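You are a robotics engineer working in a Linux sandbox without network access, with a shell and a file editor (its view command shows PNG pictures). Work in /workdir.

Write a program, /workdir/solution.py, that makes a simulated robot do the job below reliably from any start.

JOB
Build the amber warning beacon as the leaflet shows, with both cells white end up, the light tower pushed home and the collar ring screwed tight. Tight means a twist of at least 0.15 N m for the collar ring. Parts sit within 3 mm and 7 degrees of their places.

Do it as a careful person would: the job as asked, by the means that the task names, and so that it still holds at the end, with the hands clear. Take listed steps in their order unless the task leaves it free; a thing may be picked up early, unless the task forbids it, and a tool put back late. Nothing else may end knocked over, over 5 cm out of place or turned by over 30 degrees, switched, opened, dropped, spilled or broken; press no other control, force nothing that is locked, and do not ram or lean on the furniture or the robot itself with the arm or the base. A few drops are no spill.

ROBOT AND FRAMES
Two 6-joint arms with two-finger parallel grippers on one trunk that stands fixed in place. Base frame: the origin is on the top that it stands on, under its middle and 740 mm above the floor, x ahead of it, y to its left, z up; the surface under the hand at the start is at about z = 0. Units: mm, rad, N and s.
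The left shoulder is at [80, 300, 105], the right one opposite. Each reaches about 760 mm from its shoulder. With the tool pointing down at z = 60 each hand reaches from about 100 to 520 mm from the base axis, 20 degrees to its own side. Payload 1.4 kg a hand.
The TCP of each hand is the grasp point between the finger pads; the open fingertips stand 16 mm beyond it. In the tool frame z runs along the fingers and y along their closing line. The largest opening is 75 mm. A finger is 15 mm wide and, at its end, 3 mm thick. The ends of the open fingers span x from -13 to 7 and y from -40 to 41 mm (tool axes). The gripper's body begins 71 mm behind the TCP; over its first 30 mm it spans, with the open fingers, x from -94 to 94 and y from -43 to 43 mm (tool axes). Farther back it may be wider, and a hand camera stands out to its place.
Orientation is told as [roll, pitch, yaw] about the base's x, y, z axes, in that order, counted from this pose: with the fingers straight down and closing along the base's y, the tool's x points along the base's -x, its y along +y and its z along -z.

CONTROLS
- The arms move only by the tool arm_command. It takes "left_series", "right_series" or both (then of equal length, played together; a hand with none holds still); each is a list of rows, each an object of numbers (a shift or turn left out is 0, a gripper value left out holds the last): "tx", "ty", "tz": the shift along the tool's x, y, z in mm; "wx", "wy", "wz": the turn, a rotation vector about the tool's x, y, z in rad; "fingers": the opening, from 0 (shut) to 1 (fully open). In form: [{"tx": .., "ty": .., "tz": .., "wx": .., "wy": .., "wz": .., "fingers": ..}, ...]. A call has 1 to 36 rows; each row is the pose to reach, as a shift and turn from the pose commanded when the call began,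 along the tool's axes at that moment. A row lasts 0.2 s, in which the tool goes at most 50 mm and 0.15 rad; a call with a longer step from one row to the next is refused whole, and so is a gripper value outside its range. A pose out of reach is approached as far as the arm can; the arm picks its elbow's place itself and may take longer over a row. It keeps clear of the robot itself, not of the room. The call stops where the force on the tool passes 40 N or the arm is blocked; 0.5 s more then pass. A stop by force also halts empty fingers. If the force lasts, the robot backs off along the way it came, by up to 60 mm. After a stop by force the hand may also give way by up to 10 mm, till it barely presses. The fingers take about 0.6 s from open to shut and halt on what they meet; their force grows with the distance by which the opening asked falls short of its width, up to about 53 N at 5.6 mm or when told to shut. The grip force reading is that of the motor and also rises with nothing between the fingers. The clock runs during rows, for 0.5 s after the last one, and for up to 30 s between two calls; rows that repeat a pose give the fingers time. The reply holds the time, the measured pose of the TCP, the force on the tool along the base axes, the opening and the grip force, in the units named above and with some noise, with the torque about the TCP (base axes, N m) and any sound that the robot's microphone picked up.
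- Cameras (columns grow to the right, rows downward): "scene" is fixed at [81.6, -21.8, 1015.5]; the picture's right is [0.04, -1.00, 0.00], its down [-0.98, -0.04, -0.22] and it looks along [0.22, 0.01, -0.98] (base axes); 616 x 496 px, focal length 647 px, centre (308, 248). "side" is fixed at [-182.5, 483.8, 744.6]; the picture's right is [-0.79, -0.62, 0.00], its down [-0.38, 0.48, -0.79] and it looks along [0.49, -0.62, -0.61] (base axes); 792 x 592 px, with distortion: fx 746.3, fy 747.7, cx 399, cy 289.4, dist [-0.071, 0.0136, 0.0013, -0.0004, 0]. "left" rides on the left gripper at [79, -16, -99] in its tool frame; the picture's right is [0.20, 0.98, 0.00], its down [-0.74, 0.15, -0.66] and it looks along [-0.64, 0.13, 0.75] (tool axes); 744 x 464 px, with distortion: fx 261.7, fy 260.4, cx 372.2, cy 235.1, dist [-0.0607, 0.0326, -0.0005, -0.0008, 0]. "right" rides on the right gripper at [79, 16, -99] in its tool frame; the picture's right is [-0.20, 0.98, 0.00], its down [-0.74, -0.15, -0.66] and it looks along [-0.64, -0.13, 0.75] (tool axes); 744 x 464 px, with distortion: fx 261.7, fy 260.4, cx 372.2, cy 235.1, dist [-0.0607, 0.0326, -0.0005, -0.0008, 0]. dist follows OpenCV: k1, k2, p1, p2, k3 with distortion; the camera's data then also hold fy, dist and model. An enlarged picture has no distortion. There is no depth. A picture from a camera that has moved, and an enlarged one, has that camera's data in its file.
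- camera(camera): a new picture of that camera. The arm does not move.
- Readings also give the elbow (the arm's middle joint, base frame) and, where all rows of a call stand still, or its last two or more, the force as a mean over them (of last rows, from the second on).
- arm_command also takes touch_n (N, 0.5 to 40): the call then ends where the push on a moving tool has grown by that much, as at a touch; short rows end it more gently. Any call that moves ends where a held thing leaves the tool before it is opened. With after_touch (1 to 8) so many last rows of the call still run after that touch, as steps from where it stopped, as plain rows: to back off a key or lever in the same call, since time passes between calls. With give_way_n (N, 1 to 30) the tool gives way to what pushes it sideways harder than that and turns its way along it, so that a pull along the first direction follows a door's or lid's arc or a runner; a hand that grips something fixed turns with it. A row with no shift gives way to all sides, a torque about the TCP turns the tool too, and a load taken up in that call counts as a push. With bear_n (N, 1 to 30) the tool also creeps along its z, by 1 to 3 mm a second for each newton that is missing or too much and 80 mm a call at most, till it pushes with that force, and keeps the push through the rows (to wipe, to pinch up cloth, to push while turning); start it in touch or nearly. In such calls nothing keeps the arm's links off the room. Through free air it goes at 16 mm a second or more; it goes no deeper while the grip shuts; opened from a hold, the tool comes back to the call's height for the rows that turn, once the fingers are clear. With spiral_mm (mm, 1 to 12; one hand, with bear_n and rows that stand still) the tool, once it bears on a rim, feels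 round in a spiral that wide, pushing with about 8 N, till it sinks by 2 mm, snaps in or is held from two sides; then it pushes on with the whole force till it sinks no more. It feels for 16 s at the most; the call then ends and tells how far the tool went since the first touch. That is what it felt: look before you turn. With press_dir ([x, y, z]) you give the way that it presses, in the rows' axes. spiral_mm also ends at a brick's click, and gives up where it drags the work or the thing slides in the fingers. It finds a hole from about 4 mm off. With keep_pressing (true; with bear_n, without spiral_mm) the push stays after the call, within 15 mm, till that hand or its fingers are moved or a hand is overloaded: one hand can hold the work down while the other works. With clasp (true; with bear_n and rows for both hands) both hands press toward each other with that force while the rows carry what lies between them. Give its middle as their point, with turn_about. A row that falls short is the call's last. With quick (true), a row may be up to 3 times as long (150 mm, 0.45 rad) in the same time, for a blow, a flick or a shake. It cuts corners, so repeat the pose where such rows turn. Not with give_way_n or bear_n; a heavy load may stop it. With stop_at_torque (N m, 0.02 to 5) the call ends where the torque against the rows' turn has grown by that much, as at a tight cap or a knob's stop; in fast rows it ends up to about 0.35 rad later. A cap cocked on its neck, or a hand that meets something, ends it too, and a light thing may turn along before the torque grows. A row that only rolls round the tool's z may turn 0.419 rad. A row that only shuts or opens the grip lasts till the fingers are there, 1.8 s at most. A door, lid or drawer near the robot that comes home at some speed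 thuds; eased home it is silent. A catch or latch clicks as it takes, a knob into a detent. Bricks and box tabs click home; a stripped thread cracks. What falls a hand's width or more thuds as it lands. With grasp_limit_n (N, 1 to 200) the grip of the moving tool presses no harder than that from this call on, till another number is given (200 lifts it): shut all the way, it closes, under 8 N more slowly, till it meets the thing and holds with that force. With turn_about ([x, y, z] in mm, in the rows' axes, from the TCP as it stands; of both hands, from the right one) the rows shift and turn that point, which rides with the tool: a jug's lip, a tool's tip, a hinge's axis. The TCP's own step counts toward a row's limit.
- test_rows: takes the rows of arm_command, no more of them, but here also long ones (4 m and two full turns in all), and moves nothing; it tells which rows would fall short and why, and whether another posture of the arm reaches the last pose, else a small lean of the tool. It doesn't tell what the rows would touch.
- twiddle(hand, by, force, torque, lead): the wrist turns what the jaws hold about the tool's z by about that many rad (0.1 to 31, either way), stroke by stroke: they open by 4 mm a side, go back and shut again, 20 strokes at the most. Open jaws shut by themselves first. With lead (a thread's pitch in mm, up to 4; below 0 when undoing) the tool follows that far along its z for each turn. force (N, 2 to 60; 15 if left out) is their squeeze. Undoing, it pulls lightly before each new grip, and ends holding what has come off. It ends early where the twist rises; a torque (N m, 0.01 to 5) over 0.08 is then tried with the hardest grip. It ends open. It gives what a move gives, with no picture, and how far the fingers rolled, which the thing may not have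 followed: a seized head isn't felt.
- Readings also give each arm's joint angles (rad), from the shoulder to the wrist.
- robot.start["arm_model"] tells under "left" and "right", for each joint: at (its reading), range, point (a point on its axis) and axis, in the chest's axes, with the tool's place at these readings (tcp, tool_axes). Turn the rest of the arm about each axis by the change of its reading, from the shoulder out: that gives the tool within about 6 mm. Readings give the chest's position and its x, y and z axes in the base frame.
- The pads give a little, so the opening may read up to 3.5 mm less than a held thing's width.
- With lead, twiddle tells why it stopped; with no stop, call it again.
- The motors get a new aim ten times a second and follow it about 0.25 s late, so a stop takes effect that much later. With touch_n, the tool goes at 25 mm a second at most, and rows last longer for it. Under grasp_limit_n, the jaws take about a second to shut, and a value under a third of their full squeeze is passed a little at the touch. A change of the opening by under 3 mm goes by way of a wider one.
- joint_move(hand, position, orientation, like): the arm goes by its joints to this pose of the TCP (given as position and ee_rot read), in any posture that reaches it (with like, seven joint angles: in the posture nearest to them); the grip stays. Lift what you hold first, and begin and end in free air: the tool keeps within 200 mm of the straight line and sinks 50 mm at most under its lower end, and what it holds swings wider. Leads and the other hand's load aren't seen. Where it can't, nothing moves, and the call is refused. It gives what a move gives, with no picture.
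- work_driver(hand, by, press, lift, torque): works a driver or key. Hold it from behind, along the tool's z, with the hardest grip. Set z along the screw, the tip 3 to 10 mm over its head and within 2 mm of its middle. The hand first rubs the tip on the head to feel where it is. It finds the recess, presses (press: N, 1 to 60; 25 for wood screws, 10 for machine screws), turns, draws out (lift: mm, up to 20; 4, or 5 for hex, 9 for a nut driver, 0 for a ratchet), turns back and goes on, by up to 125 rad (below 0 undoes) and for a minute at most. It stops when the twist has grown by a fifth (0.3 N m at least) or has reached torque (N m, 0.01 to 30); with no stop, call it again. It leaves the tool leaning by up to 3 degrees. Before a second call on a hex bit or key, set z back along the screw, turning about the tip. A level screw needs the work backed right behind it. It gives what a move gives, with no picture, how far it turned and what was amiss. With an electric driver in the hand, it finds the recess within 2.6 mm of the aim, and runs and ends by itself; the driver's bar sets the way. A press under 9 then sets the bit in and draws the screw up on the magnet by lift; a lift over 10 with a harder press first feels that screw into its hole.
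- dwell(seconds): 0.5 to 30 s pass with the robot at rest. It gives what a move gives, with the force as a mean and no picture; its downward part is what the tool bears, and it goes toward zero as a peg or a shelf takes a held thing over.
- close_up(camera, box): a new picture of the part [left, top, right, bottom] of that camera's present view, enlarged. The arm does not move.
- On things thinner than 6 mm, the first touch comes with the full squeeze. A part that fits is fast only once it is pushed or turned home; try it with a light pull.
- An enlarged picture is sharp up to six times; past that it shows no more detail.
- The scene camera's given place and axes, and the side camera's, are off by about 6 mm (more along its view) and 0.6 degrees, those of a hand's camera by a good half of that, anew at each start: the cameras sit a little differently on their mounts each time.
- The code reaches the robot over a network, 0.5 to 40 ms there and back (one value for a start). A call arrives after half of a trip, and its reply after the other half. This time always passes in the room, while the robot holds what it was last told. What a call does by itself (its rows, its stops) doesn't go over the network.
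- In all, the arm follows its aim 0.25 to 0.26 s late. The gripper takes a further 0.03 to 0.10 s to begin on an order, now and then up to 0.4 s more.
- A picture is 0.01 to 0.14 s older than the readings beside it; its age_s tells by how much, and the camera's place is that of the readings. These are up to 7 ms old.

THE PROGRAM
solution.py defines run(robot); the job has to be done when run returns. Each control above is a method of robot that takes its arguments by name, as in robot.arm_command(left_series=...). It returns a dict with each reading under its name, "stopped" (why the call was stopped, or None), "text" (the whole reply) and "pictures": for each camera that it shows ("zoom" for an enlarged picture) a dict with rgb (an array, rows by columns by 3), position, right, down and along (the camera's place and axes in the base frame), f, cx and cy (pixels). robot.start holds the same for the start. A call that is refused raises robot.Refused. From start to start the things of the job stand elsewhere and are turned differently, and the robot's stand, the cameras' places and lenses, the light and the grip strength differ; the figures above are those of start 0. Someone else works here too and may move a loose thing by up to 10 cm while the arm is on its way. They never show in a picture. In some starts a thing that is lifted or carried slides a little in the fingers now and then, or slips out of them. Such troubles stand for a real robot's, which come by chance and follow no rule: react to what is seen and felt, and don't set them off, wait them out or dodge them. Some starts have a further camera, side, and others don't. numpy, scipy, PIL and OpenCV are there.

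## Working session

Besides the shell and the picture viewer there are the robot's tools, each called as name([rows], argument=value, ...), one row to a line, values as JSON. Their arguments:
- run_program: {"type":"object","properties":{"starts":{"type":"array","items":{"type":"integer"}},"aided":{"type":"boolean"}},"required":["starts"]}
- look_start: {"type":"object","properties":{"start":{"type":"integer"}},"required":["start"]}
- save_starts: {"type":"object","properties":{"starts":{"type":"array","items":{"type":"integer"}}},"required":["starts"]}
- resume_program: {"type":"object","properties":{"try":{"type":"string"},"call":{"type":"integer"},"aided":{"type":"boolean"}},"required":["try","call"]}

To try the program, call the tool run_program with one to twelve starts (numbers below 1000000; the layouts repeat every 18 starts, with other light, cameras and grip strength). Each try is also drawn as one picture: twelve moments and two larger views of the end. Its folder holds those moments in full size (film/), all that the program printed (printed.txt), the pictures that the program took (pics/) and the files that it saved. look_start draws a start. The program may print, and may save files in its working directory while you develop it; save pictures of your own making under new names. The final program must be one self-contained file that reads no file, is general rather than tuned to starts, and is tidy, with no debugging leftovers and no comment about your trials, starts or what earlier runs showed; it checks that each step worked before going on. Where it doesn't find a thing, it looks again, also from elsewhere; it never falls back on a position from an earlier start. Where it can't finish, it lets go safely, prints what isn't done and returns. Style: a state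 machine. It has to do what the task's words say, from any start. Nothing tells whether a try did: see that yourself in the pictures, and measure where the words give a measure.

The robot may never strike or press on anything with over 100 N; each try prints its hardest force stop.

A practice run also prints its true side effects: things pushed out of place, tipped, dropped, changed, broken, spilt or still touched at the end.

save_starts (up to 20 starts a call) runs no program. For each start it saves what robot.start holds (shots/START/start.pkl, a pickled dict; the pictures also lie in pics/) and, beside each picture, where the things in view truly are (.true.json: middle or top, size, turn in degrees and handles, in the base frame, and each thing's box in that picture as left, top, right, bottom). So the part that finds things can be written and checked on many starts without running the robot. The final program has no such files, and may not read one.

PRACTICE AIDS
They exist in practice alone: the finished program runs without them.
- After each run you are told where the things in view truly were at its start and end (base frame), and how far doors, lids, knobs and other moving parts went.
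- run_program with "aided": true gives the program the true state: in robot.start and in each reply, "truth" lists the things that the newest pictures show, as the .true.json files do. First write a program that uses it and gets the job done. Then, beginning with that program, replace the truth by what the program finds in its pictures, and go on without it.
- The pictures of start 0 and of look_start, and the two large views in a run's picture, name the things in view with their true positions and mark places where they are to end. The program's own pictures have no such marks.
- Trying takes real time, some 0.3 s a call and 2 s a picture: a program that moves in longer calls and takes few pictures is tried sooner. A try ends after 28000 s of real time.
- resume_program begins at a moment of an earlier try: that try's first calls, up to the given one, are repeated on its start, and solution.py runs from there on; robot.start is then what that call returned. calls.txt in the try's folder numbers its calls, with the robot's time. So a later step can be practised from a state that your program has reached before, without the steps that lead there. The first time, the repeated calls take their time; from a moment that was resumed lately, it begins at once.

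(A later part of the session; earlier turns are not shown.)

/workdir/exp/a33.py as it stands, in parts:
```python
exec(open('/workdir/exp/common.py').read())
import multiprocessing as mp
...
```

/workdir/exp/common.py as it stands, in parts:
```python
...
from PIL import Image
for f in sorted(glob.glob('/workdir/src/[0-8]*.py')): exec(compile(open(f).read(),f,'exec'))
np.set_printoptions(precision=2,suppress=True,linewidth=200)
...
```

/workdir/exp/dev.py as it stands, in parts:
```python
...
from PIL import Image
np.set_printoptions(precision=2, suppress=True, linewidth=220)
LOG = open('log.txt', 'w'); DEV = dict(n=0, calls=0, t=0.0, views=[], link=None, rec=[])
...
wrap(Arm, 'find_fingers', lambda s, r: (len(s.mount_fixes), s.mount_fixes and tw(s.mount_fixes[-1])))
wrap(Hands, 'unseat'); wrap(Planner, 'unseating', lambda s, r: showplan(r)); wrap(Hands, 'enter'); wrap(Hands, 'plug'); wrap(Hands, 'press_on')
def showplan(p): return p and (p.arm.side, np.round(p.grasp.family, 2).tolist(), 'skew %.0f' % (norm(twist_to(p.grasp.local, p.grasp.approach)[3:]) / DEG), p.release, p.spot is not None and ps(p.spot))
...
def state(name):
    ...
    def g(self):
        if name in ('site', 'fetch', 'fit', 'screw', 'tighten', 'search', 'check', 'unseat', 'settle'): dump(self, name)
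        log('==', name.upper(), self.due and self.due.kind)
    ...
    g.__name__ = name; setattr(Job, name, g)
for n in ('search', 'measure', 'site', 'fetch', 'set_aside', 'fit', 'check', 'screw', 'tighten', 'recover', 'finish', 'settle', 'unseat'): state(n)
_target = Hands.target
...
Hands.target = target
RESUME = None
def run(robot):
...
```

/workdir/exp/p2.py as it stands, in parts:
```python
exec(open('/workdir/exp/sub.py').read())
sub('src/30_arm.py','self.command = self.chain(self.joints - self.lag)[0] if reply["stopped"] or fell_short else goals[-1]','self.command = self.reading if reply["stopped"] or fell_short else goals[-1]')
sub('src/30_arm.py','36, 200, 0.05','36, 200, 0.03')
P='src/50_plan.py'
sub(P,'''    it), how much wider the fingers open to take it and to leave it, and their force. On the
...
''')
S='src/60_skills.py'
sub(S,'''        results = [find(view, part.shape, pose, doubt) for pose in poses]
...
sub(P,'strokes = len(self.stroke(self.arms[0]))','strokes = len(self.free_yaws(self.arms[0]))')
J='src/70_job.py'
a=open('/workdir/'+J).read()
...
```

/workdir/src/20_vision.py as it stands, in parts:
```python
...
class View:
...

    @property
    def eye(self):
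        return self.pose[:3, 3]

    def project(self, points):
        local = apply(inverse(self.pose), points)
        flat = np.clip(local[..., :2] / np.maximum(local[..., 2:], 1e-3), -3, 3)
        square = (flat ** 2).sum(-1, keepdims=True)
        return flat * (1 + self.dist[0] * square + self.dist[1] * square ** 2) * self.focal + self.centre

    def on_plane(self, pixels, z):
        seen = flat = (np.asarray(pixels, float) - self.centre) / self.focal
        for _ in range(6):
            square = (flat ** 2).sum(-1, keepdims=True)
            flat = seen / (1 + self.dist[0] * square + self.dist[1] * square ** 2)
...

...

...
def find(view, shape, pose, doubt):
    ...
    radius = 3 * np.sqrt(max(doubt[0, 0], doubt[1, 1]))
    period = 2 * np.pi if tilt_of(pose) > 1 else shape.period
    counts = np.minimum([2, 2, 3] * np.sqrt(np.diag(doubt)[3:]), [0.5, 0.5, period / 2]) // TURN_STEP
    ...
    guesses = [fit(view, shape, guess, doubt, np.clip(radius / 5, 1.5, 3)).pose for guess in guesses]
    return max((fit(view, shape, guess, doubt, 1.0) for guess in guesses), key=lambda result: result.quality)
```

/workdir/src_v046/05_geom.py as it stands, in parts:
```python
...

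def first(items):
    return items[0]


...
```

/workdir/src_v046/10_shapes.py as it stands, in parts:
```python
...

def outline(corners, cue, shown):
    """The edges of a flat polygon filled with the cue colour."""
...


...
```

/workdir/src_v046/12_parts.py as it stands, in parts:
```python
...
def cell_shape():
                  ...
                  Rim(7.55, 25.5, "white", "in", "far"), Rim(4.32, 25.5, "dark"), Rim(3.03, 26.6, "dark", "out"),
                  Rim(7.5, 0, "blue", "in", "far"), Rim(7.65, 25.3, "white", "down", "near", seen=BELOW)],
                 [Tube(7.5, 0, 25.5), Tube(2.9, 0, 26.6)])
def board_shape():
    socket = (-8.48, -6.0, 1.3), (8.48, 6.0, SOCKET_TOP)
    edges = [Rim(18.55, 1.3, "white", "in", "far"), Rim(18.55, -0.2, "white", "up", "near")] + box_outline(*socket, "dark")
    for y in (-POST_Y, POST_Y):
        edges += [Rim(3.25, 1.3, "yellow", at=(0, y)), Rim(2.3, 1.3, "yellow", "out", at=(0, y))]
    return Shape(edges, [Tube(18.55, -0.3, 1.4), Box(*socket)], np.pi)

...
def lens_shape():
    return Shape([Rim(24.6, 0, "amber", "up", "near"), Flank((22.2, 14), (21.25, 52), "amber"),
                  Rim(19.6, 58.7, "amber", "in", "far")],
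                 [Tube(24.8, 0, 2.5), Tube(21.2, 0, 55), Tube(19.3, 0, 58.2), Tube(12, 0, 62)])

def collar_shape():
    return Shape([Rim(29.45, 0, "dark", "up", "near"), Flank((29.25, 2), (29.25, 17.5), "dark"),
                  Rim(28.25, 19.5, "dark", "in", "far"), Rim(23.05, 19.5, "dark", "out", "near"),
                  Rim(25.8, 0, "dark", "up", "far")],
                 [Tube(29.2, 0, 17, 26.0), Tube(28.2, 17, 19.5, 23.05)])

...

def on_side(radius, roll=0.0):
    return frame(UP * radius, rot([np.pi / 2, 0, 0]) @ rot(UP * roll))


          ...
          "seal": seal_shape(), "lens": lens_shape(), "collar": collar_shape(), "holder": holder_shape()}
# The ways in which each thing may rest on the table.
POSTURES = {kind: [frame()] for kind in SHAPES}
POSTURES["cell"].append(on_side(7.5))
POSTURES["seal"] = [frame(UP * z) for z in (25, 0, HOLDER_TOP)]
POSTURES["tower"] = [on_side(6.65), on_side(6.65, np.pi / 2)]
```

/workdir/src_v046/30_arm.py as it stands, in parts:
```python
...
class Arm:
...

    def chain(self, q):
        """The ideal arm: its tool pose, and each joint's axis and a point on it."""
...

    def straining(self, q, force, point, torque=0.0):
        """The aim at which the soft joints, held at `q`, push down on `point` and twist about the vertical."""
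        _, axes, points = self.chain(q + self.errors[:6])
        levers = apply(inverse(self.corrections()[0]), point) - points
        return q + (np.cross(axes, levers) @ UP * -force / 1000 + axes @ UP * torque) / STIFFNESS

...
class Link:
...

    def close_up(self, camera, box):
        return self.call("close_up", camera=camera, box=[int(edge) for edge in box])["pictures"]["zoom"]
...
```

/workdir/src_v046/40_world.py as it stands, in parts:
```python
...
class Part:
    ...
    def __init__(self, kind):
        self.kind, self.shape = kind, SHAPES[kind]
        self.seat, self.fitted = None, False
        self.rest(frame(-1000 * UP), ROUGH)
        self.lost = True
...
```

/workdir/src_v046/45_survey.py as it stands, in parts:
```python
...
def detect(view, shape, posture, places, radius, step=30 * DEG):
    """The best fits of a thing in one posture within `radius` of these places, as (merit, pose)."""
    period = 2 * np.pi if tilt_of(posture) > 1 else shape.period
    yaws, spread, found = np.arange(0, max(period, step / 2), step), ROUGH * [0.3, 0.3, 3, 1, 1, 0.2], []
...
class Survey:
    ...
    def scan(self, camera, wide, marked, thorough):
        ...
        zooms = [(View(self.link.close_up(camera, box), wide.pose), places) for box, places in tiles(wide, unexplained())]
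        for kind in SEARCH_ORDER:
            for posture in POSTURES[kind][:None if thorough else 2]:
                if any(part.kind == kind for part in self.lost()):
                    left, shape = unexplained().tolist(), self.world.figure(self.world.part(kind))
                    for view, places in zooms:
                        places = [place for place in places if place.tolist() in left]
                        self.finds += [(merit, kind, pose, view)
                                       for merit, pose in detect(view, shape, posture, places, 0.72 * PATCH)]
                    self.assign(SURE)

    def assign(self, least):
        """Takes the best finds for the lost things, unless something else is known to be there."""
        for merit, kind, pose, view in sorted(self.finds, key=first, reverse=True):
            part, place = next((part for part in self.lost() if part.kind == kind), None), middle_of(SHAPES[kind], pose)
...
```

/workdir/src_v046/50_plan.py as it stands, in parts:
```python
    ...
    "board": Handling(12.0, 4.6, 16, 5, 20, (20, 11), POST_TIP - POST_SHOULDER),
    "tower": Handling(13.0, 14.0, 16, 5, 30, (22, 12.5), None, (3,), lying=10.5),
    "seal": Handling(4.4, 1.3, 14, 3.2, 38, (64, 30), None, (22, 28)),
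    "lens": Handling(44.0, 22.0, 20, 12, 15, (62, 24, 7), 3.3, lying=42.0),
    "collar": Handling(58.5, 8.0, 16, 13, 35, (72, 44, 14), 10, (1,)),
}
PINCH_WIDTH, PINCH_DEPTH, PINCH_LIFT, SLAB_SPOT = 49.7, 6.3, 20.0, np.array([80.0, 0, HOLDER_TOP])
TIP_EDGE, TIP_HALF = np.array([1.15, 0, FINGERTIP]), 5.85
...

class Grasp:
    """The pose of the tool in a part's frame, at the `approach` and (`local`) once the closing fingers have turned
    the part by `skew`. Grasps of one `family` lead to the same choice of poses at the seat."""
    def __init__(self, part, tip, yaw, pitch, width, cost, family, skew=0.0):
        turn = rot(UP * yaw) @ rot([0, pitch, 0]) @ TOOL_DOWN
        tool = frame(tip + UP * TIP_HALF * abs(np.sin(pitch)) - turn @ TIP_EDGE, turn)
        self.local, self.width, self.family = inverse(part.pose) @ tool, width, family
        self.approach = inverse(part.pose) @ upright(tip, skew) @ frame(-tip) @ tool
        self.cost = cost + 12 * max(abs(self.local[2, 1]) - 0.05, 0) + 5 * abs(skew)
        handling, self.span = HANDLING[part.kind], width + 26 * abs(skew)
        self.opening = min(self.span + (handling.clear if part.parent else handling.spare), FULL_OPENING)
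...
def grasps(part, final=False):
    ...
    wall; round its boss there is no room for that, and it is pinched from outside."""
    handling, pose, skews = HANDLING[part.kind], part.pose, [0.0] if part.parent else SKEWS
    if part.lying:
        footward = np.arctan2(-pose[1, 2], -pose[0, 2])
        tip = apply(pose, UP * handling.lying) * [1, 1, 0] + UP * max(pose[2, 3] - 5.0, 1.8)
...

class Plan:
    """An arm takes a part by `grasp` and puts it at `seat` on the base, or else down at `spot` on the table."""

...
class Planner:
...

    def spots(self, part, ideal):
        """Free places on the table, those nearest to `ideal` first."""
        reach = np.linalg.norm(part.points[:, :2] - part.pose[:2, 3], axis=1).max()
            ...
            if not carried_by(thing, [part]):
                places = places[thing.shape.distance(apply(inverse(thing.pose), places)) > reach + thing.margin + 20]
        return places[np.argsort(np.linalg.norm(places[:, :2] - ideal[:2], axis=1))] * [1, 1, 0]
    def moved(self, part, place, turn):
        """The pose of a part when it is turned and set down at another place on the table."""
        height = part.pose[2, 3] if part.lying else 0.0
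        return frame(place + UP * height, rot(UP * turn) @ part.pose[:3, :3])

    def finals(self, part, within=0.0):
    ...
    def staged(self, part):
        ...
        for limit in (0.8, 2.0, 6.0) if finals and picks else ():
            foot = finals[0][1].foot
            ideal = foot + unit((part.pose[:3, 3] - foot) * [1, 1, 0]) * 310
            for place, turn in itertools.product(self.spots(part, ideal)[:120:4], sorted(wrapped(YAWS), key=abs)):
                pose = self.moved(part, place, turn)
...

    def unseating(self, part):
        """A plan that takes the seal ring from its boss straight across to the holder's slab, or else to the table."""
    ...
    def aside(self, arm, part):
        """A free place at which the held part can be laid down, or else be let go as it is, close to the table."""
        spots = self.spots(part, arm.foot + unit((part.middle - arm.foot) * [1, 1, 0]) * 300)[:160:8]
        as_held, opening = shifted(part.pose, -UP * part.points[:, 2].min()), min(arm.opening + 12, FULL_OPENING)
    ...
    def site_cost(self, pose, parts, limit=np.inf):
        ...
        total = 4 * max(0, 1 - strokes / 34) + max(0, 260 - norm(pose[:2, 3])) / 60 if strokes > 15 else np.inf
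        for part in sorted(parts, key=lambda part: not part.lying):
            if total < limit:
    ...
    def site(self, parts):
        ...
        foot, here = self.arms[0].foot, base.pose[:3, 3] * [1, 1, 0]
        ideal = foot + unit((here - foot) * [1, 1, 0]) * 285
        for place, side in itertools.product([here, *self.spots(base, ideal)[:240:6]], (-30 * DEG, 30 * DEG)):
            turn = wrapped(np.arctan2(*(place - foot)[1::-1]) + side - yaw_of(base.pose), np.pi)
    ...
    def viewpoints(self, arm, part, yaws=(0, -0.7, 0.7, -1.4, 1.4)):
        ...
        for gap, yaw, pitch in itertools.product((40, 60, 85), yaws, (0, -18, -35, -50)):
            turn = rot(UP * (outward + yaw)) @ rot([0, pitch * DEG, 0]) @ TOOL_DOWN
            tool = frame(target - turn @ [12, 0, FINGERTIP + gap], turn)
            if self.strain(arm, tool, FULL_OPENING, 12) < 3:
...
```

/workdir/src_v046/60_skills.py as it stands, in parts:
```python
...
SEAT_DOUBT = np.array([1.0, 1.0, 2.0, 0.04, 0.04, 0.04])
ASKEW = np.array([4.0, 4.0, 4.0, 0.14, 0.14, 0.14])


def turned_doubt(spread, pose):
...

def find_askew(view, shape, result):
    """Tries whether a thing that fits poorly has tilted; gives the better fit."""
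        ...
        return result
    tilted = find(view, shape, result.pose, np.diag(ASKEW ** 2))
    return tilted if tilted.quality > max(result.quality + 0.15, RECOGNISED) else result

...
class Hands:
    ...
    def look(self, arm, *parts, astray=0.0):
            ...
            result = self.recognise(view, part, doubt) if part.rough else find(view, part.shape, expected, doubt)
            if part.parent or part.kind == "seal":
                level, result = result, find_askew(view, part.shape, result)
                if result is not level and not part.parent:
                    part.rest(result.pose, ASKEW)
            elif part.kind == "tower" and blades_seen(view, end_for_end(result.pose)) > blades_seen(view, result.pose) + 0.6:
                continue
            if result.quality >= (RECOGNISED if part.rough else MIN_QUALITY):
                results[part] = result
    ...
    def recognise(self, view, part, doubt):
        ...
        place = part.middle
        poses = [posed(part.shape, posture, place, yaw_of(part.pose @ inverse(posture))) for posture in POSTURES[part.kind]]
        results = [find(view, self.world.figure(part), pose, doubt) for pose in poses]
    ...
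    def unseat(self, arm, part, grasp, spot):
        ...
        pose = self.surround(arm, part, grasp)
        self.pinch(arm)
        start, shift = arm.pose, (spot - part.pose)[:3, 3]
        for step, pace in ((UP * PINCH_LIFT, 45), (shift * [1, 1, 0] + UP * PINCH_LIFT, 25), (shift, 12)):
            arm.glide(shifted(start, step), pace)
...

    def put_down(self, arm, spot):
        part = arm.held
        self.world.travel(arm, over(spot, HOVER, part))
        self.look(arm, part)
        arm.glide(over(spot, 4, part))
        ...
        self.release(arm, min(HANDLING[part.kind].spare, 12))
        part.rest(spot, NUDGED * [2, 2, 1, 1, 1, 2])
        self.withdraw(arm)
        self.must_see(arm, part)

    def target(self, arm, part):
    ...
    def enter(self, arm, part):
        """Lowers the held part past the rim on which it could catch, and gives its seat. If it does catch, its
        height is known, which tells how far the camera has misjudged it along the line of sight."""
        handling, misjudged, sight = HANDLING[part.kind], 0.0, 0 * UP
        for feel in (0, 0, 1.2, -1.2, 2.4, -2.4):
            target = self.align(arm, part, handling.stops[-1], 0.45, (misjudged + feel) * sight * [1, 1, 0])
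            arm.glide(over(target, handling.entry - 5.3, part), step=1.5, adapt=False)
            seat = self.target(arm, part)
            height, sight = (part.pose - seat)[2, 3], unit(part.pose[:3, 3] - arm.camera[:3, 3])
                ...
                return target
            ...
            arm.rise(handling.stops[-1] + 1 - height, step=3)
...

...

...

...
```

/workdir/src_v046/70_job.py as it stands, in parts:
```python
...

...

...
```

```bash
cd /workdir && cat exp/sub.py
cat > /tmp/p1.py <<'EOF'
exec(open('/workdir/exp/sub.py').read())
S='/workdir/src/'
# ---- geometry
sub(S+'05_geom.py','''def first(items):''','''def quarters_of(pose):
    """0 for a thing that stands, 1 for one that lies on its side, 2 for one that is upside down."""
    return round(tilt_of(pose) / (np.pi / 2))


def first(items):''')
# ---- parts
sub(S+'12_parts.py','''Rim(7.65, 25.3, "white", "down", "near", seen=BELOW)],''','''Rim(7.65, 25.3, "white", "down", "near", seen=BELOW)],''')
sub(S+'12_parts.py','''    edges = [Rim(18.55, 1.3, "white", "in", "far"), Rim(18.55, -0.2, "white", "up", "near")] + box_outline(*socket, "dark")
    for y in (-POST_Y, POST_Y):
        edges += [Rim(3.25, 1.3, "yellow", at=(0, y)), Rim(2.3, 1.3, "yellow", "out", at=(0, y))]
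''','''    edges = ends((18.55, -0.2), (18.55, 1.3), "white") + box_outline(*socket, "dark")
    for y in (-POST_Y, POST_Y):
        edges += [Rim(3.25, 1.3, "yellow", at=(0, y), seen=ABOVE), Rim(2.3, 1.3, "yellow", "out", at=(0, y), seen=ABOVE),
                  Rim(2.3, -0.2, "dark", at=(0, y), seen=BELOW)]
''')
sub(S+'12_parts.py','''    return Shape([Rim(24.6, 0, "amber", "up", "near"), Flank((22.2, 14), (21.25, 52), "amber"),
                  Rim(19.6, 58.7, "amber", "in", "far")],
''','''    return Shape(ends((24.6, 0), (19.6, 58.7), "amber") + [Flank((22.2, 14), (21.25, 52), "amber")],
''')
sub(S+'12_parts.py','''    return Shape([Rim(29.45, 0, "dark", "up", "near"), Flank((29.25, 2), (29.25, 17.5), "dark"),
                  Rim(28.25, 19.5, "dark", "in", "far"), Rim(23.05, 19.5, "dark", "out", "near"),
                  Rim(25.8, 0, "dark", "up", "far")],
                 [Tube''','''    bore = [Rim(23.05, 19.5, "dark", "out", "near", seen=ABOVE), Rim(25.8, 0, "dark", "up", "far", seen=ABOVE),
            Rim(25.8, 0, "dark", "out", "near", seen=BELOW), Rim(23.05, 19.5, "dark", "out", seen=BELOW)]
    return Shape(ends((29.45, 0), (28.25, 19.5), "dark") + [Flank((29.25, 2), (29.25, 17.5), "dark")] + bore,
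                 [Tube''')
sub(S+'12_parts.py','''def on_side(radius, roll=0.0):
    return frame(UP * radius, rot([np.pi / 2, 0, 0]) @ rot(UP * roll))
''','''def tipped(tilt, height, roll=0.0):
    return frame(UP * height, rot([tilt * DEG, 0, 0]) @ rot(UP * roll * DEG))
''')
sub(S+'12_parts.py','''# The ways in which each thing may rest on the table.
POSTURES = {kind: [frame()] for kind in SHAPES}
POSTURES["cell"].append(on_side(7.5))
POSTURES["seal"] = [frame(UP * z) for z in (25, 0, HOLDER_TOP)]
POSTURES["tower"] = [on_side(6.65), on_side(6.65, np.pi / 2)]
''','''# The ways in which things are laid out, and the further ways in which they may come to rest once they are disturbed.
POSTURES = {kind: [frame()] for kind in SHAPES} | {
    "cell": [frame(), tipped(90, 7.5)], "tower": [tipped(90, 6.65), tipped(90, 6.65, 90)], "seal": [frame(UP * 25), frame()]}
FALLEN = {"cell": [tipped(180, 26.6)], "board": [tipped(180, SOCKET_TOP)], "seal": [frame(UP * HOLDER_TOP)],
          "lens": [tipped(94, 24.8), tipped(180, 62)], "collar": [tipped(90, 29.3), tipped(180, 19.5)]}
''')
sub(S+'10_shapes.py','''def outline(corners''','''def ends(low, high, cue):
    """The arcs that close the outline of a round thing at its foot and at its top, each given as (radius, z)."""
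    return [Rim(*low, cue, "up", "near", seen=ABOVE), Rim(*high, cue, "in", "far", seen=ABOVE),
            Rim(*low, cue, "in", "far", seen=BELOW), Rim(*high, cue, "down", "near", seen=BELOW)]


def outline(corners''')
sub(S+'20_vision.py','''period = 2 * np.pi if tilt_of(pose) > 1 else shape.period''','''period = 2 * np.pi if quarters_of(pose) == 1 else shape.period''')
sub(S+'20_vision.py','''    return max((fit(view, shape, guess, doubt, 1.0) for guess in guesses), key=lambda result: result.quality)''',
'''    return max((fit(view, shape, guess, doubt, 1.0) for guess in guesses), key=lambda result: result.quality * result.count)''')
# ---- world
sub(S+'40_world.py','''        self.seat, self.fitted = None, False
''','''        self.seat, self.fitted, self.disturbed = None, False, False
''')
sub(S+'40_world.py','''    @property
    def lying(self):
        return tilt_of(self.pose) > 1
''','''    @property
    def postures(self):
        return POSTURES[self.kind] + FALLEN.get(self.kind, []) * self.disturbed

    @property
    def quarters(self):
        return quarters_of(self.pose)

    @property
    def level(self):
        """Its pose if it did not lean."""
        lean = tilt_of(self.pose) - self.quarters * np.pi / 2
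        return nudged(self.pose, np.r_[0, 0, 0, lean * unit(np.cross(self.pose[:3, 2], UP))])
''')
# ---- survey
sub(S+'45_survey.py','''period = 2 * np.pi if tilt_of(posture) > 1 else shape.period''','''period = 2 * np.pi if quarters_of(posture) == 1 else shape.period''')
sub(S+'45_survey.py','''        for kind in SEARCH_ORDER:
            for posture in POSTURES[kind][:None if thorough else 2]:
                if any(part.kind == kind for part in self.lost()):
                    left, shape = unexplained().tolist(), self.world.figure(self.world.part(kind))
                    for view, places in zooms:
                        places = [place for place in places if place.tolist() in left]
                        self.finds += [(merit, kind, pose, view)
                                       for merit, pose in detect(view, shape, posture, places, 0.72 * PATCH)]
                    self.assign(SURE)
''','''        for kind in SEARCH_ORDER:
            sought = [part for part in self.lost() if part.kind == kind]
            for posture in max((part.postures for part in sought), key=len, default=[]):
                if any(part.lost for part in sought):
                    left, shape = unexplained().tolist(), self.world.figure(sought[0])
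                    for view, places in zooms:
                        places = [place for place in places if place.tolist() in left]
                        self.finds += [(merit, kind, pose) for merit, pose in detect(view, shape, posture, places, 0.72 * PATCH)]
                    self.assign(SURE)
''')
sub(S+'45_survey.py','''for merit, kind, pose, view in sorted''','''for merit, kind, pose in sorted''')
sub(S+'30_arm.py','''    def straining(self, q, force, point, torque=0.0):
        """The aim at which the soft joints, held at `q`, push down on `point` and twist about the vertical."""''','''    def straining(self, q, force, point):
        """The aim at which the soft joints, held at `q`, push down on `point` with `force`."""''')
sub(S+'30_arm.py','''return q + (np.cross(axes, levers) @ UP * -force / 1000 + axes @ UP * torque) / STIFFNESS''','''return q - np.cross(axes, levers) @ UP * force / 1000 / STIFFNESS''')
# ---- plan
sub(S+'50_plan.py','''"tower": Handling(13.0, 14.0, 16, 5, 30, (22, 12.5), None, (3,), lying=10.5),''','''"tower": Handling(13.0, 14.0, 16, 5, 30, (22, 12.5), BLADE_LENGTH, (3,), lying=10.5),''')
sub(S+'50_plan.py','''(62, 24, 7), 3.3, lying=42.0),''','''(62, 24, 7), 3.3),''')
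sub(S+'50_plan.py','''PINCH_WIDTH, PINCH_DEPTH''','''# A part that has fallen over, by its kind and its quarter turns: where along its axis it is taken, its width there,
# and between which tilts, in degrees, it is let go so that it comes to rest nearer to upright.
RIGHTING = {
    ("cell", 2): (13.0, 15.0, (88, 120)),
    ("board", 1): (0.6, 37.1, (0, 55)), ("board", 2): (0.6, 37.1, (55, 76)),
    ("lens", 1): (40.0, 43.2, (0, 14)), ("lens", 2): (40.0, 43.2, (92, 120)),
    ("collar", 1): (9.0, 58.5, (0, 35)), ("collar", 2): (9.0, 58.5, (86, 97)),
}
PINCH_WIDTH, PINCH_DEPTH''')
sub(S+'50_plan.py','''class Grasp:
''','''def pitched(yaw, pitch):
    return rot(UP * yaw) @ rot([0, pitch, 0]) @ TOOL_DOWN


def overturned(part):
    return (part.kind, part.quarters) in RIGHTING


class Grasp:
''')
sub(S+'50_plan.py','''        turn = rot(UP * yaw) @ rot([0, pitch, 0]) @ TOOL_DOWN
        tool = frame(tip + UP * TIP_HALF * abs(np.sin(pitch)) - turn @ TIP_EDGE, turn)
        self.local, self.width, self.family = inverse(part.pose) @ tool, width, family
        self.approach = inverse(part.pose) @ upright(tip, skew) @ frame(-tip) @ tool
        self.cost = cost + 12 * max(abs(self.local[2, 1]) - 0.05, 0) + 5 * abs(skew)
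''','''        turn, to_part = pitched(yaw, pitch), inverse(part.level)
        tool = frame(tip + UP * TIP_HALF * abs(np.sin(pitch)) - turn @ TIP_EDGE, turn)
        self.local, self.approach = to_part @ tool, to_part @ upright(tip, skew) @ frame(-tip) @ tool
        self.width, self.family, self.cost = width, family, cost + 5 * abs(skew)
''')
sub(S+'50_plan.py','''    handling, pose, skews = HANDLING[part.kind], part.pose, [0.0] if part.parent else SKEWS
    if part.lying:
''','''    handling, pose, skews = HANDLING[part.kind], part.level, [0.0] if part.parent else SKEWS
    if overturned(part):
        return righting_grasps(part)
    if part.quarters:
''')
sub(S+'50_plan.py','''class Plan:
''','''def righting_grasps(part):
    """The ways of taking an overturned part across its middle; the camera sees it best at a pitch above zero."""
    (along, width, _), pose, found = RIGHTING[part.kind, part.quarters], part.level, []
    yaws = YAWS if part.quarters == 2 else np.arctan2(pose[1, 2], pose[0, 2]) + np.array([0, np.pi])
    for yaw, pitch in itertools.product(yaws, np.array([-44, -36, -24, 0, 24, 32, 38, 44]) * DEG):
        tip = apply(pose, UP * along) + 5 * pitched(yaw, pitch)[:, 2] - UP * TIP_HALF * abs(np.sin(pitch))
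        grasp = Grasp(part, tip, yaw, pitch, width, 1 - pitch, pitch if part.quarters == 2 else (yaw, pitch))
        if part.shape.distance(apply(grasp.local, hand_spheres(round(width + 1), "right")[:, :3])).min() > 0:
            found.append(grasp)
    return found


class Plan:
''')
sub(S+'50_plan.py','''        height = part.pose[2, 3] if part.lying else 0.0
        return frame(place + UP * height, rot(UP * turn) @ part.pose[:3, :3])
''','''        pose = frame(place, rot(UP * turn) @ part.level[:3, :3])
        return shifted(pose, -UP * apply(pose, part.shape.cloud)[:, 2].min())
''')
sub(S+'50_plan.py','''    def unseating(self, part):''','''    def righting(self, part):
        """A plan that swings an overturned part toward upright and lets it go as close to the table as the hand
        can be; failing that, one that lays it down where this is easier."""
        picks, tilts, options = self.picks(part, self.arms), RIGHTING[part.kind, part.quarters][2], []
        for (cost, arm, grasp), pitch in itertools.product(picks, np.arange(-76, 77, 2) * DEG):
            tool, hand = frame(rotation=pitched(0, pitch)), hand_spheres(round(grasp.opening), arm.side)
            pose = tool @ inverse(grasp.local)
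            foot, tilt = apply(pose, part.shape.cloud)[:, 2].min(), tilt_of(pose) / DEG
            drop = max(foot + 4 - lowest(np.c_[apply(tool, hand[:, :3]), hand[:, 3]]), 0)
            if tilts[0] <= tilt <= tilts[1]:
                options.append((cost + drop / 8 + (tilt - tilts[0]) / 10, arm, grasp, shifted(pose, UP * (drop - foot))))
        for _, arm, grasp, posture in sorted(options, key=first)[:40]:
            for place, yaw in itertools.product(self.spots(part, arm.before(part.middle, 320), 45)[:100:5], YAWS):
                spot = posed(part.shape, posture, place, yaw)
                if all(self.strain(arm, shifted(spot, UP * height) @ grasp.local, grasp.opening, 8, skip=[part]) < 1.2
                       for height in (0, HOVER)):
                    return Plan(arm, grasp, spot=spot)
        for place in self.spots(part, self.arms[0].before(part.middle, 320), 45)[:100:5]:
            turn = np.arctan2(*(self.arms[0].foot - place)[1::-1]) - np.arctan2(part.pose[1, 2], part.pose[0, 2])
            plan = self.carry(part, picks, self.moved(part, place, turn), 6.0)
            if plan:
                return plan
        return None

    def unseating(self, part):''')
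sub(S+'50_plan.py','''    def spots(self, part, ideal):
        """Free places on the table, those nearest to `ideal` first."""''','''    def spots(self, part, ideal, room=20.0):
        """Places on the table with this much room round a part, those nearest to `ideal` first."""''')
sub(S+'50_plan.py','''reach + thing.margin + 20]''','''reach + thing.margin + room]''')
sub(S+'50_plan.py','''            foot = finals[0][1].foot
            ideal = foot + unit((part.pose[:3, 3] - foot) * [1, 1, 0]) * 310
''','''            ideal = finals[0][1].before(part.pose[:3, 3], 310)
''')
sub(S+'50_plan.py','''self.spots(part, arm.foot + unit((part.middle - arm.foot) * [1, 1, 0]) * 300)[:160:8]''','''self.spots(part, arm.before(part.middle, 300))[:160:8]''')
sub(S+'50_plan.py','''        ideal = foot + unit((here - foot) * [1, 1, 0]) * 285
''','''        ideal = self.arms[0].before(here, 285)
''')
sub(S+'50_plan.py','''key=lambda part: not part.lying)''','''key=lambda part: not part.quarters)''')
sub(S+'50_plan.py','''            turn = rot(UP * (outward + yaw)) @ rot([0, pitch * DEG, 0]) @ TOOL_DOWN
''','''            turn = pitched(outward + yaw, pitch * DEG)
''')
sub(S+'30_arm.py','''    def chain(self, q):''','''    def before(self, place, radius):
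        """The point that lies so far from the arm's foot, toward a place."""
        return self.foot + unit((place - self.foot) * [1, 1, 0]) * radius

    def chain(self, q):''')
# ---- skills
sub(S+'60_skills.py','''ASKEW = np.array([4.0, 4.0, 4.0, 0.14, 0.14, 0.14])
''','''ASKEW = np.array([4.0, 4.0, 4.0, 0.14, 0.14, 0.14])
LEANING = np.array([6.0, 6.0, 7.0, 0.3, 0.3, 0.2])
''')
sub(S+'60_skills.py','''def find_askew(view, shape, result):''','''def find_askew(view, shape, result, spread):''')
sub(S+'60_skills.py','''np.diag(ASKEW ** 2))
    return tilted if tilted.quality > max(result.quality + 0.15, RECOGNISED) else result''','''np.diag(spread ** 2))
    return tilted if tilted.quality > max(result.quality + 0.15, RECOGNISED) and tilted.count > result.count else result''')
sub(S+'60_skills.py','''            if part.parent or part.kind == "seal":
                level, result = result, find_askew(view, part.shape, result)
                if result is not level and not part.parent:
                    part.rest(result.pose, ASKEW)
            elif part.kind == "tower" and blades_seen(view, end_for_end(result.pose)) > blades_seen(view, result.pose) + 0.6:
                continue
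''','''            if part.kind == "tower" and not part.parent:
                if blades_seen(view, end_for_end(result.pose)) > blades_seen(view, result.pose) + 0.6:
                    continue
            if part.parent or part.disturbed:
                level, result = result, find_askew(view, part.shape, result, LEANING if part.rough else ASKEW)
                if result is not level and not part.parent:
                    part.rest(result.pose, ASKEW)
''')
sub(S+'60_skills.py','''for posture in POSTURES[part.kind]]''','''for posture in part.postures]''')
sub(S+'60_skills.py','''        self.pinch(arm)
        start, shift''','''        self.pinch(arm)
        part.disturbed = True
        start, shift''')
sub(S+'60_skills.py','''    def put_down(self, arm, spot):
        part = arm.held
''','''    def put_down(self, arm, spot):
        """Lets the held part go at a pose, and looks whether it stays so; one that is being righted may not."""
        part = arm.held
''')
sub(S+'60_skills.py','''        part.rest(spot, NUDGED * [2, 2, 1, 1, 1, 2])
        self.withdraw(arm)
        self.must_see(arm, part)
''','''        part.rest(spot, ROUGH if part.disturbed else NUDGED * [2, 2, 1, 1, 1, 2])
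        self.withdraw(arm)
        if not part.rough:
            self.must_see(arm, part)
''')
sub(S+'60_skills.py','''"""Lets the held part go at a pose, and looks whether it stays so; one that is being righted may not."""''','''"""Lets the held part go at a pose. One that has fallen before may tip or roll, and is measured anew."""''')
sub(S+'60_skills.py','''        """Lowers the held part past the rim on which it could catch, and gives its seat. If it does catch, its
        height is known, which tells how far the camera has misjudged it along the line of sight."""
        handling, misjudged, sight = HANDLING[part.kind], 0.0, 0 * UP
        for feel in (0, 0, 1.2, -1.2, 2.4, -2.4):
            target = self.align(arm, part, handling.stops[-1], 0.45, (misjudged + feel) * sight * [1, 1, 0])
            arm.glide(over(target, handling.entry - 5.3, part), step=1.5, adapt=False)
            seat''','''        """Lowers the held part past the rim on which it could catch, and gives its seat; the tower is pushed home.
        If it does catch, its height is known, which tells how far the camera has misjudged it along the line of sight."""
        handling, bias = HANDLING[part.kind], 0 * UP
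        for feel in (0, 0.8, -0.8, 1.6, -1.6, 0):
            target = self.align(arm, part, handling.stops[-1], 0.45, bias)
            arm.glide(over(target, handling.entry - 5.3, part), step=1.5, adapt=False)
            if part.kind == "tower" and self.press_home(arm, part.pose):
                return target
            seat''')
sub(S+'60_skills.py','''            misjudged = np.clip((height - handling.entry) / sight[2], -1.5, 1.5)
            arm.rise(handling.stops[-1] + 1 - height, step=3)
''','''            most = 1 / max(norm(sight[:2]), 0.28)
            bias = np.clip((height - handling.entry) / sight[2], -most, most) * sight + feel * unit(sight * [1, 1, 0])
            arm.rise(handling.stops[-1] + 1 + bias[2] - height, step=3)
''')
s=open(S+'60_skills.py').read(); a=s.index('    def plug('); b=s.index('    def press_on(')
open(S+'60_skills.py','w').write(s[:a]+s[b:])
sub(S+'60_skills.py','''        return any("snap" in sound or "click" in sound for sound in self.link.sounds)
''','''        return self.link.snapped
''')
sub(S+'30_arm.py','''    def close_up(self, camera, box):''','''    @property
    def snapped(self):
        return any("snap" in sound or "click" in sound for sound in self.sounds)

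    def close_up(self, camera, box):''')
# ---- job
sub(S+'70_job.py','''hands.plug(arm, part)''','''hands.link.snapped''')
sub(S+'70_job.py','''        if part.kind in ("tower", "seal") and not part.fitted and self.tries < PATIENCE:
''','''        may_settle = part.kind == "seal" or (part.kind == "tower" and norm(error[:2]) < 4)
        if may_settle and not part.fitted and self.tries < PATIENCE:
''')
sub(S+'70_job.py','''        if not self.sited:
            return self.site
''','''        if overturned(due):
            return self.right
        if not self.sited:
            return self.site
''')
sub(S+'70_job.py','''        plan = None if self.world.part("tower").fitted else self.planner.site([p for p in self.waiting if not p.lost])
''','''        parts = [part for part in self.waiting if not part.lost and not overturned(part)]
        plan = None if self.world.part("tower").fitted else self.planner.site(parts)
''')
sub(S+'70_job.py','''    def unseat(self):''','''    def right(self):
        """Turns a part that has fallen over a step toward upright."""
        part = self.due
        part.disturbed, plan = True, self.planner.righting(part)
        if plan is None:
            raise Setback(f"no way to turn the {part.kind} upright")
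        self.carry_out(plan, part)
        return self.decide

    def unseat(self):''')
sub(S+'70_job.py','''        self.hands.release(arm, HANDLING[part.kind].width + 4 - arm.opening)
''','''        self.hands.release(arm, HANDLING[part.kind].width + 4 - arm.opening)
        part.disturbed = True
''')
sub(S+'70_job.py','''        part.lost = lost
''','''        part.lost, part.disturbed = lost, True
''')
sub('/workdir/exp/dev.py','''wrap(Hands, 'plug'); ''','''wrap(Planner, 'righting', lambda s, r: showplan(r)); ''')
sub('/workdir/exp/dev.py',''''settle', 'unseat'): state(n)''',''''settle', 'unseat', 'right'): state(n)''')
sub('/workdir/exp/dev.py',''''unseat', 'settle'): dump''',''''unseat', 'settle', 'right'): dump''')
sub('/workdir/exp/dev.py','''RESUME = None''','''Part.disturbed = False
RESUME = None''')
sub('/workdir/exp/common.py','''np.set_printoptions(precision=2''','''Part.disturbed=False
np.set_printoptions(precision=2''')
EOF
python /tmp/p1.py && grep -n "lying\|on_side" src/*.py exp/dry.py exp/why.py | cut -c1-170; grep -n "def ends\|ends =" src/*.py
```

```text
def sub(f,a,b,n=1):
    f='/workdir/'+f; s=open(f).read(); assert s.count(a)>=1,(f,a); assert n==0 or s.count(a)==1,('many',f,a); open(f,'w').write(s.replace(a,b))
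src/10_shapes.py:91:            ends = np.zeros((2, 3))
src/40_world.py:130:        ends = [[self.raised(arm, q, opening, load, height) for q in (start, goal)] for height in heights]
src/45_survey.py:124:        ends = (share(bare, -12, 12) > 0.6) & (share(bare, 0, 90) == 0) & (share(self.pale, 0, 20) > 0.3)Traceback (most recent call last):
  File "/tmp/p1.py", line 4, in <module>
    sub(S+'05_geom.py','''def first(items):''','''def quarters_of(pose):
    ~~~^^^^^^^^^^^^^^^^^^^^^^^^^^^^^^^^^^^^^^^^^^^^^^^^^^^^^^^^^^^^^^^^^
        """0 for a thing that stands, 1 for one that lies on its side, 2 for one that is upside down."""
        ^^^^^^^^^^^^^^^^^^^^^^^^^^^^^^^^^^^^^^^^^^^^^^^^^^^^^^^^^^^^^^^^^^^^^^^^^^^^^^^^^^^^^^^^^^^^^^^^
    ...<2 lines>...
    
    
    def first(items):''')
    ^^^^^^^^^^^^^^^^^^^^^
  File "<string>", line 2, in sub
FileNotFoundError: [Errno 2] No such file or directory: '/workdir//workdir/src/05_geom.py'
```

```bash
cd /workdir && sed -i "s#S='/workdir/src/'#S='src/'#; s#sub('/workdir/exp/#sub('exp/#; s#ends((#caps((#g; s#def ends(#def caps(#" /tmp/p1.py && python /tmp/p1.py && grep -n "lying\|on_side" src/*.py exp/dry.py exp/why.py | cut -c1-170; grep -n "caps(" src/*.py | cut -c1-120
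```

```text
src/50_plan.py:4:    """How a kind of part is taken and put in: its width, the height of the fingertips above its foot (`lying`: along
src/50_plan.py:8:    def __init__(self, width, tips, spare, clear, force, stops=(), entry=None, releases=(0,), lying=None):
src/50_plan.py:10:        self.stops, self.entry, self.releases, self.lying = stops, entry, releases, lying
src/50_plan.py:15:    "cell": Handling(15.0, 18.0, 16, 4.5, 20, (26, 18), NECK_TOP - WELL_FLOOR, (3, 7, 10), lying=19.5),
src/50_plan.py:17:    "tower": Handling(13.0, 14.0, 16, 5, 30, (22, 12.5), BLADE_LENGTH, (3,), lying=10.5),
src/50_plan.py:65:        tip = apply(pose, UP * handling.lying) * [1, 1, 0] + UP * max(pose[2, 3] - 5.0, 1.8)
src/10_shapes.py:78:def caps(low, high, cue):
src/12_parts.py:40:    edges = caps((18.55, -0.2), (18.55, 1.3), "white") + box_outline(*socket, "dark")
src/12_parts.py:68:    return Shape(caps((24.6, 0), (19.6, 58.7), "amber") + [Flank((22.2, 14), (21.25, 52), "amber")],
src/12_parts.py:75:    return Shape(caps((29.45, 0), (28.25, 19.5), "dark") + [Flank((29.25, 2), (29.25, 17.5), "dark")]
```

```bash
cd /workdir && cat > /tmp/p2.py <<'EOF'
exec(open('/workdir/exp/sub.py').read())
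sub('src/50_plan.py','''        self.width, self.family, self.cost = width, family, cost + 5 * abs(skew)
''','''        self.width, self.family = width, family
        self.cost = cost + 12 * max(abs((part.pose @ self.local)[2, 1]) - 0.05, 0) + 5 * abs(skew)
''')
EOF
python /tmp/p2.py
cat > exp/r2.py <<'EOF'
import glob
LOST=False
def run(robot):
    k=os.getcwd().split('start')[-1]; job=None
    for f in glob.glob('/workdir/runs/047_start%s/state_*.pkl'%k)+glob.glob('/workdir/runs/046_start%s/state_318.pkl'%k):
        j=undump(f,Link(Counting(robot)))
        if abs(j.saved_reply['time_s']-robot.start['time_s'])<.3 and (job is None or int(f.split('_')[-1][:-4])>best): job=j; best=int(f.split('_')[-1][:-4])
    DEV['calls']=best; job.hands.link.reply={**job.saved_reply,**job.hands.link.reply}; link=job.hands.link; W=job.world
    odd=[p for p in W.parts if p.margin==11]; part=odd[-1] if len(odd)==1 else (min(odd,key=lambda p:[3,7,6,1,0][::-1].index(W.parts.index(p))) if odd else W.part('lens'))
    part.disturbed=True; part.rest(part.pose,ROUGH); part.lost=LOST or not odd
    Job.due=property(lambda s:part); job.sited=True; t0=robot.start['time_s']
    def show(tag):
        t=truth_of(link,part.kind,part.middle); print(tag,part.kind,'%.0fs'%(DEV['t']-t0),'believed',ps(part.pose),'true',t and (t['centre'],t['tilt']))
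    _right=Job.right
    def right(self): show('right'); return _right(self)
    Job.right=right
    def fetch(self): show('END'); return None
    Job.fetch=fetch; job.begin=job.decide
    try: job.run()
    except Exception: log(traceback.format_exc()); print(traceback.format_exc()[-600:])
    pickle.dump(DEV['rec'],open('rec.pkl','wb'))
EOF
./build.sh exp/dev.py exp/drop.py exp/r2.py
cat > exp/a34.py <<'EOF'
exec(open('/workdir/exp/common.py').read())
H=state('/workdir/runs/047_start0/state_131.pkl'); P=H.planner
for kind in FALLEN:
    for posture in FALLEN[kind]:
        part=get(H,kind); keep=part.mark
        for yaw in ((0,1.5,3,4.5) if quarters_of(posture)==1 else (0,)):
            part.rest(posed(part.shape,posture,part.middle,yaw),NUDGED)
            if not overturned(part): continue
            t=time.time(); p=P.righting(part)
            print(kind,part.quarters,yaw,part.middle[:2].round(),len(grasps(part)),'%.1fs'%(time.time()-t),p and (p.arm.side,np.round(np.array(p.grasp.family)/DEG),ps(p.spot),'drop %.0f'%apply(p.spot,part.shape.cloud)[:,2].min()))
        part.mark=keep
EOF
OMP_NUM_THREADS=1 python exp/a34.py
```

```text
2706 solution.py
cell 2 0 [452. -30.] 192 0.8s ('right', np.float64(32.0), '[ 235.  -133.1   14. ] yaw 45.0 tilt 100.0', 'drop 2')
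board 2 0 [433. 185.] 192 8.8s ('left', np.float64(-44.0), '[163.9  78.9  49.8] yaw -120.0 tilt 76.0', 'drop 32')
lens 1 0 [317. -99.] 13 0.2s ('right', array([-90.,  32.]), '[ 340. -315.    0.] yaw 90.0 tilt 0.0', 'drop -0')
lens 1 1.5 [317. -99.] 13 0.1s None
lens 1 3 [317. -99.] 13 0.2s None
lens 1 4.5 [317. -99.] 13 0.2s ('right', array([168.,  38.]), '[ 340. -315.    0.] yaw 90.0 tilt 0.0', 'drop -0')
lens 2 0 [317. -99.] 120 0.7s ('right', np.float64(44.0), '[ 280.7 -105.    24.6] yaw -15.0 tilt 92.0', 'drop 0')
collar 1 0 [ 263. -203.] 16 0.2s ('right', array([-90.,  44.]), '[ 280.  -210.     2.7] yaw 135.0 tilt 0.0', 'drop 3')
collar 1 1.5 [ 263. -203.] 16 0.1s ('right', array([-4., 24.]), '[ 278.7 -212.3    8.1] yaw 150.0 tilt 16.0', 'drop -0')
collar 1 3 [ 263. -203.] 16 0.2s ('right', array([82.,  0.]), '[ 277.3 -214.7   22.2] yaw 150.0 tilt 34.0', 'drop 6')
collar 1 4.5 [ 263. -203.] 16 0.1s ('right', array([348., -24.]), '[ 277.4 -207.4   11. ] yaw 45.0 tilt 22.0', 'drop -0')
collar 2 0 [ 263. -203.] 192 0.9s ('right', np.float64(38.0), '[ 288.1 -216.9   29.3] yaw 180.0 tilt 88.0', 'drop 0')
```

```bash
cd /workdir && cat > exp/a35.py <<'EOF'
exec(open('/workdir/exp/common.py').read())
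H=state('/workdir/runs/047_start0/state_131.pkl'); P=H.planner; part=get(H,'lens')
print([(p.kind,p.middle[:2].round()) for p in H.world.parts])
for place in ([317,-99,0],[330,-320,0]):
  for yaw in np.arange(0,6.2,.52):
    part.rest(posed(part.shape,FALLEN['lens'][0],np.array(place,float),yaw),NUDGED); pk=P.picks(part,P.arms); p=P.righting(part)
    print(place,'%.0f'%(yaw/DEG),[(a.side[0],*np.round(np.array(g.family)/DEG).astype(int).tolist()) for c,a,g in pk][:5],p and 'tilt %.0f'%(tilt_of(p.spot)/DEG))
EOF
OMP_NUM_THREADS=1 python exp/a35.py | cut -c1-200
```

```text
[('base', array([ 429., -109.])), ('cell', array([452., -30.])), ('cell', array([166.,   3.])), ('board', array([433., 185.])), ('tower', array([ 397., -208.])), ('seal', array([273.,  49.])), ('lens'
[317, -99, 0] 0 [('r', 90, 24), ('r', 90, 0), ('r', -90, 24), ('r', -90, 32), ('r', 90, -24)] tilt 0
[317, -99, 0] 30 [('r', -60, 32), ('r', 120, 24), ('r', -60, 24), ('r', 120, 0), ('r', -60, 0)] tilt 0
[317, -99, 0] 60 [('r', 150, 24), ('r', -30, 0), ('r', -30, -24), ('r', -30, -36), ('r', -30, -44)] tilt 90
[317, -99, 0] 89 [('r', -1, 0), ('r', -1, -24), ('r', -1, -36), ('r', -1, -44), ('l', -1, -24)] None
[317, -99, 0] 119 [('r', 29, 0), ('r', 29, -24), ('r', 29, -36), ('r', 29, -44)] None
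[317, -99, 0] 149 [('r', 59, 0), ('r', 59, -24), ('r', 59, -36), ('r', 59, -44), ('l', 59, 32)] None
[317, -99, 0] 179 [('r', 89, 0), ('r', 89, -24), ('r', 89, -36), ('r', 89, -44), ('l', 269, -24)] None
[317, -99, 0] 209 [('r', 299, 24), ('r', 119, 24), ('r', 119, 0), ('r', 299, 0), ('r', 119, -24)] tilt 6
[317, -99, 0] 238 [('r', 148, 32), ('r', 148, 24), ('r', 328, 0), ('r', 148, 0), ('r', 328, -24)] tilt 0
[317, -99, 0] 268 [('r', 358, 0), ('r', 358, -24), ('r', 358, -36), ('r', 358, -44), ('l', 358, -24)] tilt 4
[317, -99, 0] 298 [('r', 28, 0), ('r', 28, -24), ('r', 28, -36), ('r', 28, -44)] tilt 4
[317, -99, 0] 328 [('r', 58, 0), ('r', 58, -24), ('r', 58, -36), ('l', 58, 24), ('l', -122, -24)] tilt 10
[330, -320, 0] 0 [('r', 90, 24), ('r', -90, -24), ('r', -90, -36), ('r', -90, -44)] tilt 90
[330, -320, 0] 30 [('r', -60, -24), ('r', 120, 24), ('r', -60, -36), ('r', -60, -44)] tilt 90
[330, -320, 0] 60 [('r', -30, -24), ('r', -30, 0), ('r', -30, -36), ('r', -30, -44)] None
[330, -320, 0] 89 [('r', -1, 0), ('r', -1, -24), ('r', -1, -36), ('r', -1, -44)] None
[330, -320, 0] 119 [('r', 29, 0), ('r', 29, -24), ('r', 29, -36), ('r', 29, -44)] None
[330, -320, 0] 149 [('r', 59, 24), ('r', 59, 32), ('r', 59, 0), ('r', 239, 0), ('r', 59, -24)] tilt 0
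[330, -320, 0] 179 [('r', 89, 24), ('r', 269, 0), ('r', 89, 0), ('r', 89, 32), ('r', 269, -24)] tilt 0
[330, -320, 0] 209 [('r', 119, 24), ('r', 299, 0), ('r', 119, 32), ('r', 299, -24), ('r', 299, -36)] tilt 0
[330, -320, 0] 238 [('r', 328, 0), ('r', 328, 24), ('r', 328, -24), ('r', 328, -36), ('r', 328, -44)] tilt 4
[330, -320, 0] 268 [('r', 358, 24), ('r', 358, 0), ('r', 358, -24), ('r', 358, -36), ('r', 358, -44)] tilt 4
[330, -320, 0] 298 [('r', 28, 24), ('r', 28, 0), ('r', 28, -24), ('r', 28, -36)] tilt 10
[330, -320, 0] 328 [('r', 58, 24), ('r', 58, 0)] tilt 90
```

resume_program(try="047_start0", call=131, aided=true)

```text
start 0: the program ran to its end; ended at 379 s after 102 calls; force stops 0; side effects: none; picture: runs/048_start0/film.png
truly, at the start (base frame, mm): beacon base middle [424.0, -110.0, 37.0], turned 5.0 degrees; blue cell middle [445.0, -30.0, 14.0], turned -137.0 degrees; blue cell middle [162.0, -1.0, 14.0], turned 59.0 degrees; round flasher board middle [424.0, 112.0, 6.0], turned -21.0 degrees; seal ring middle [268.0, 46.0, 27.0], turned 92.0 degrees; amber lens middle [313.0, -100.0, 31.0], turned 10.0 degrees; light tower middle [394.0, -206.0, 7.0], turned 144.0 degrees; collar ring middle [260.0, -204.0, 10.0], turned -178.0 degrees; flasher board middle [416.0, 314.0, 21.0], turned -90.0 degrees; flasher board middle [372.0, 314.0, 21.0], turned -90.0 degrees; flasher board middle [416.0, 266.0, 21.0], turned -90.0 degrees; flasher board middle [372.0, 266.0, 21.0], turned -90.0 degrees; parts holder middle [393.0, 290.0, 10.0], turned -90.0 degrees; red lens middle [388.0, 410.0, 22.0], turned -94.0 degrees; speaker middle [273.0, 290.0, 9.0], turned 90.0 degrees; light bar base middle [273.0, 455.0, 16.0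], turned -90.0 degrees
truly, at the end (base frame, mm): beacon base middle [424.0, -110.0, 37.0], turned 5.0 degrees; blue cell middle [452.0, -44.0, 14.0], turned -145.0 degrees; blue cell middle [162.0, -1.0, 14.0], turned 59.0 degrees; round flasher board middle [122.0, 39.0, 6.0], turned 79.0 degrees; seal ring middle [268.0, 46.0, 27.0], turned 92.0 degrees; amber lens middle [313.0, -100.0, 31.0], turned 10.0 degrees; light tower middle [394.0, -206.0, 7.0], turned 144.0 degrees; collar ring middle [260.0, -204.0, 10.0], turned -178.0 degrees; light bar base middle [273.0, 455.0, 16.0], turned -90.0 degrees; speaker middle [273.0, 290.0, 9.0], turned 90.0 degrees; parts holder middle [306.0, 47.0, 15.0], turned -88.0 degrees; flasher board middle [372.0, 314.0, 21.0], turned -90.0 degrees; red lens middle [388.0, 410.0, 22.0], turned -94.0 degrees; flasher board middle [372.0, 266.0, 21.0], turned -90.0 degrees; parts holder middle [393.0, 290.0, 10.0], turned -90.0 degrees; flasher board middle [416.0, 314.0, 21.0], turned -90.0 degrees
right board 6s believed [439.  186.3  11.6] yaw -146.9 tilt 180.0 true ([433.0, 185.0, 6.0], 180)
right board 37s believed [436.7 186.5  11.6] yaw -156.2 tilt 179.9 true ([433.0, 185.0, 6.0], 180)
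right: the fingers are not round the board
right board 54s believed [436.8 186.5  11.6] yaw -172.2 tilt 180.0 true ([433.0, 185.0, 6.0], 180)
right board 99s believed [118.3  64.7  11.6] yaw 4.8 tilt 179.9 true ([115.0, 59.0, 6.0], 180)
right: no clear way for the right arm
right board 134s believed [129.4 -30.4  11.6] yaw -152.7 tilt 180.0 true ([126.0, -35.0, 6.0], 180)
END board 176s believed [123.9  43.4  -0. ] yaw 78.7 tilt 0.0 true ([122.0, 39.0, 6.0], 0)
```

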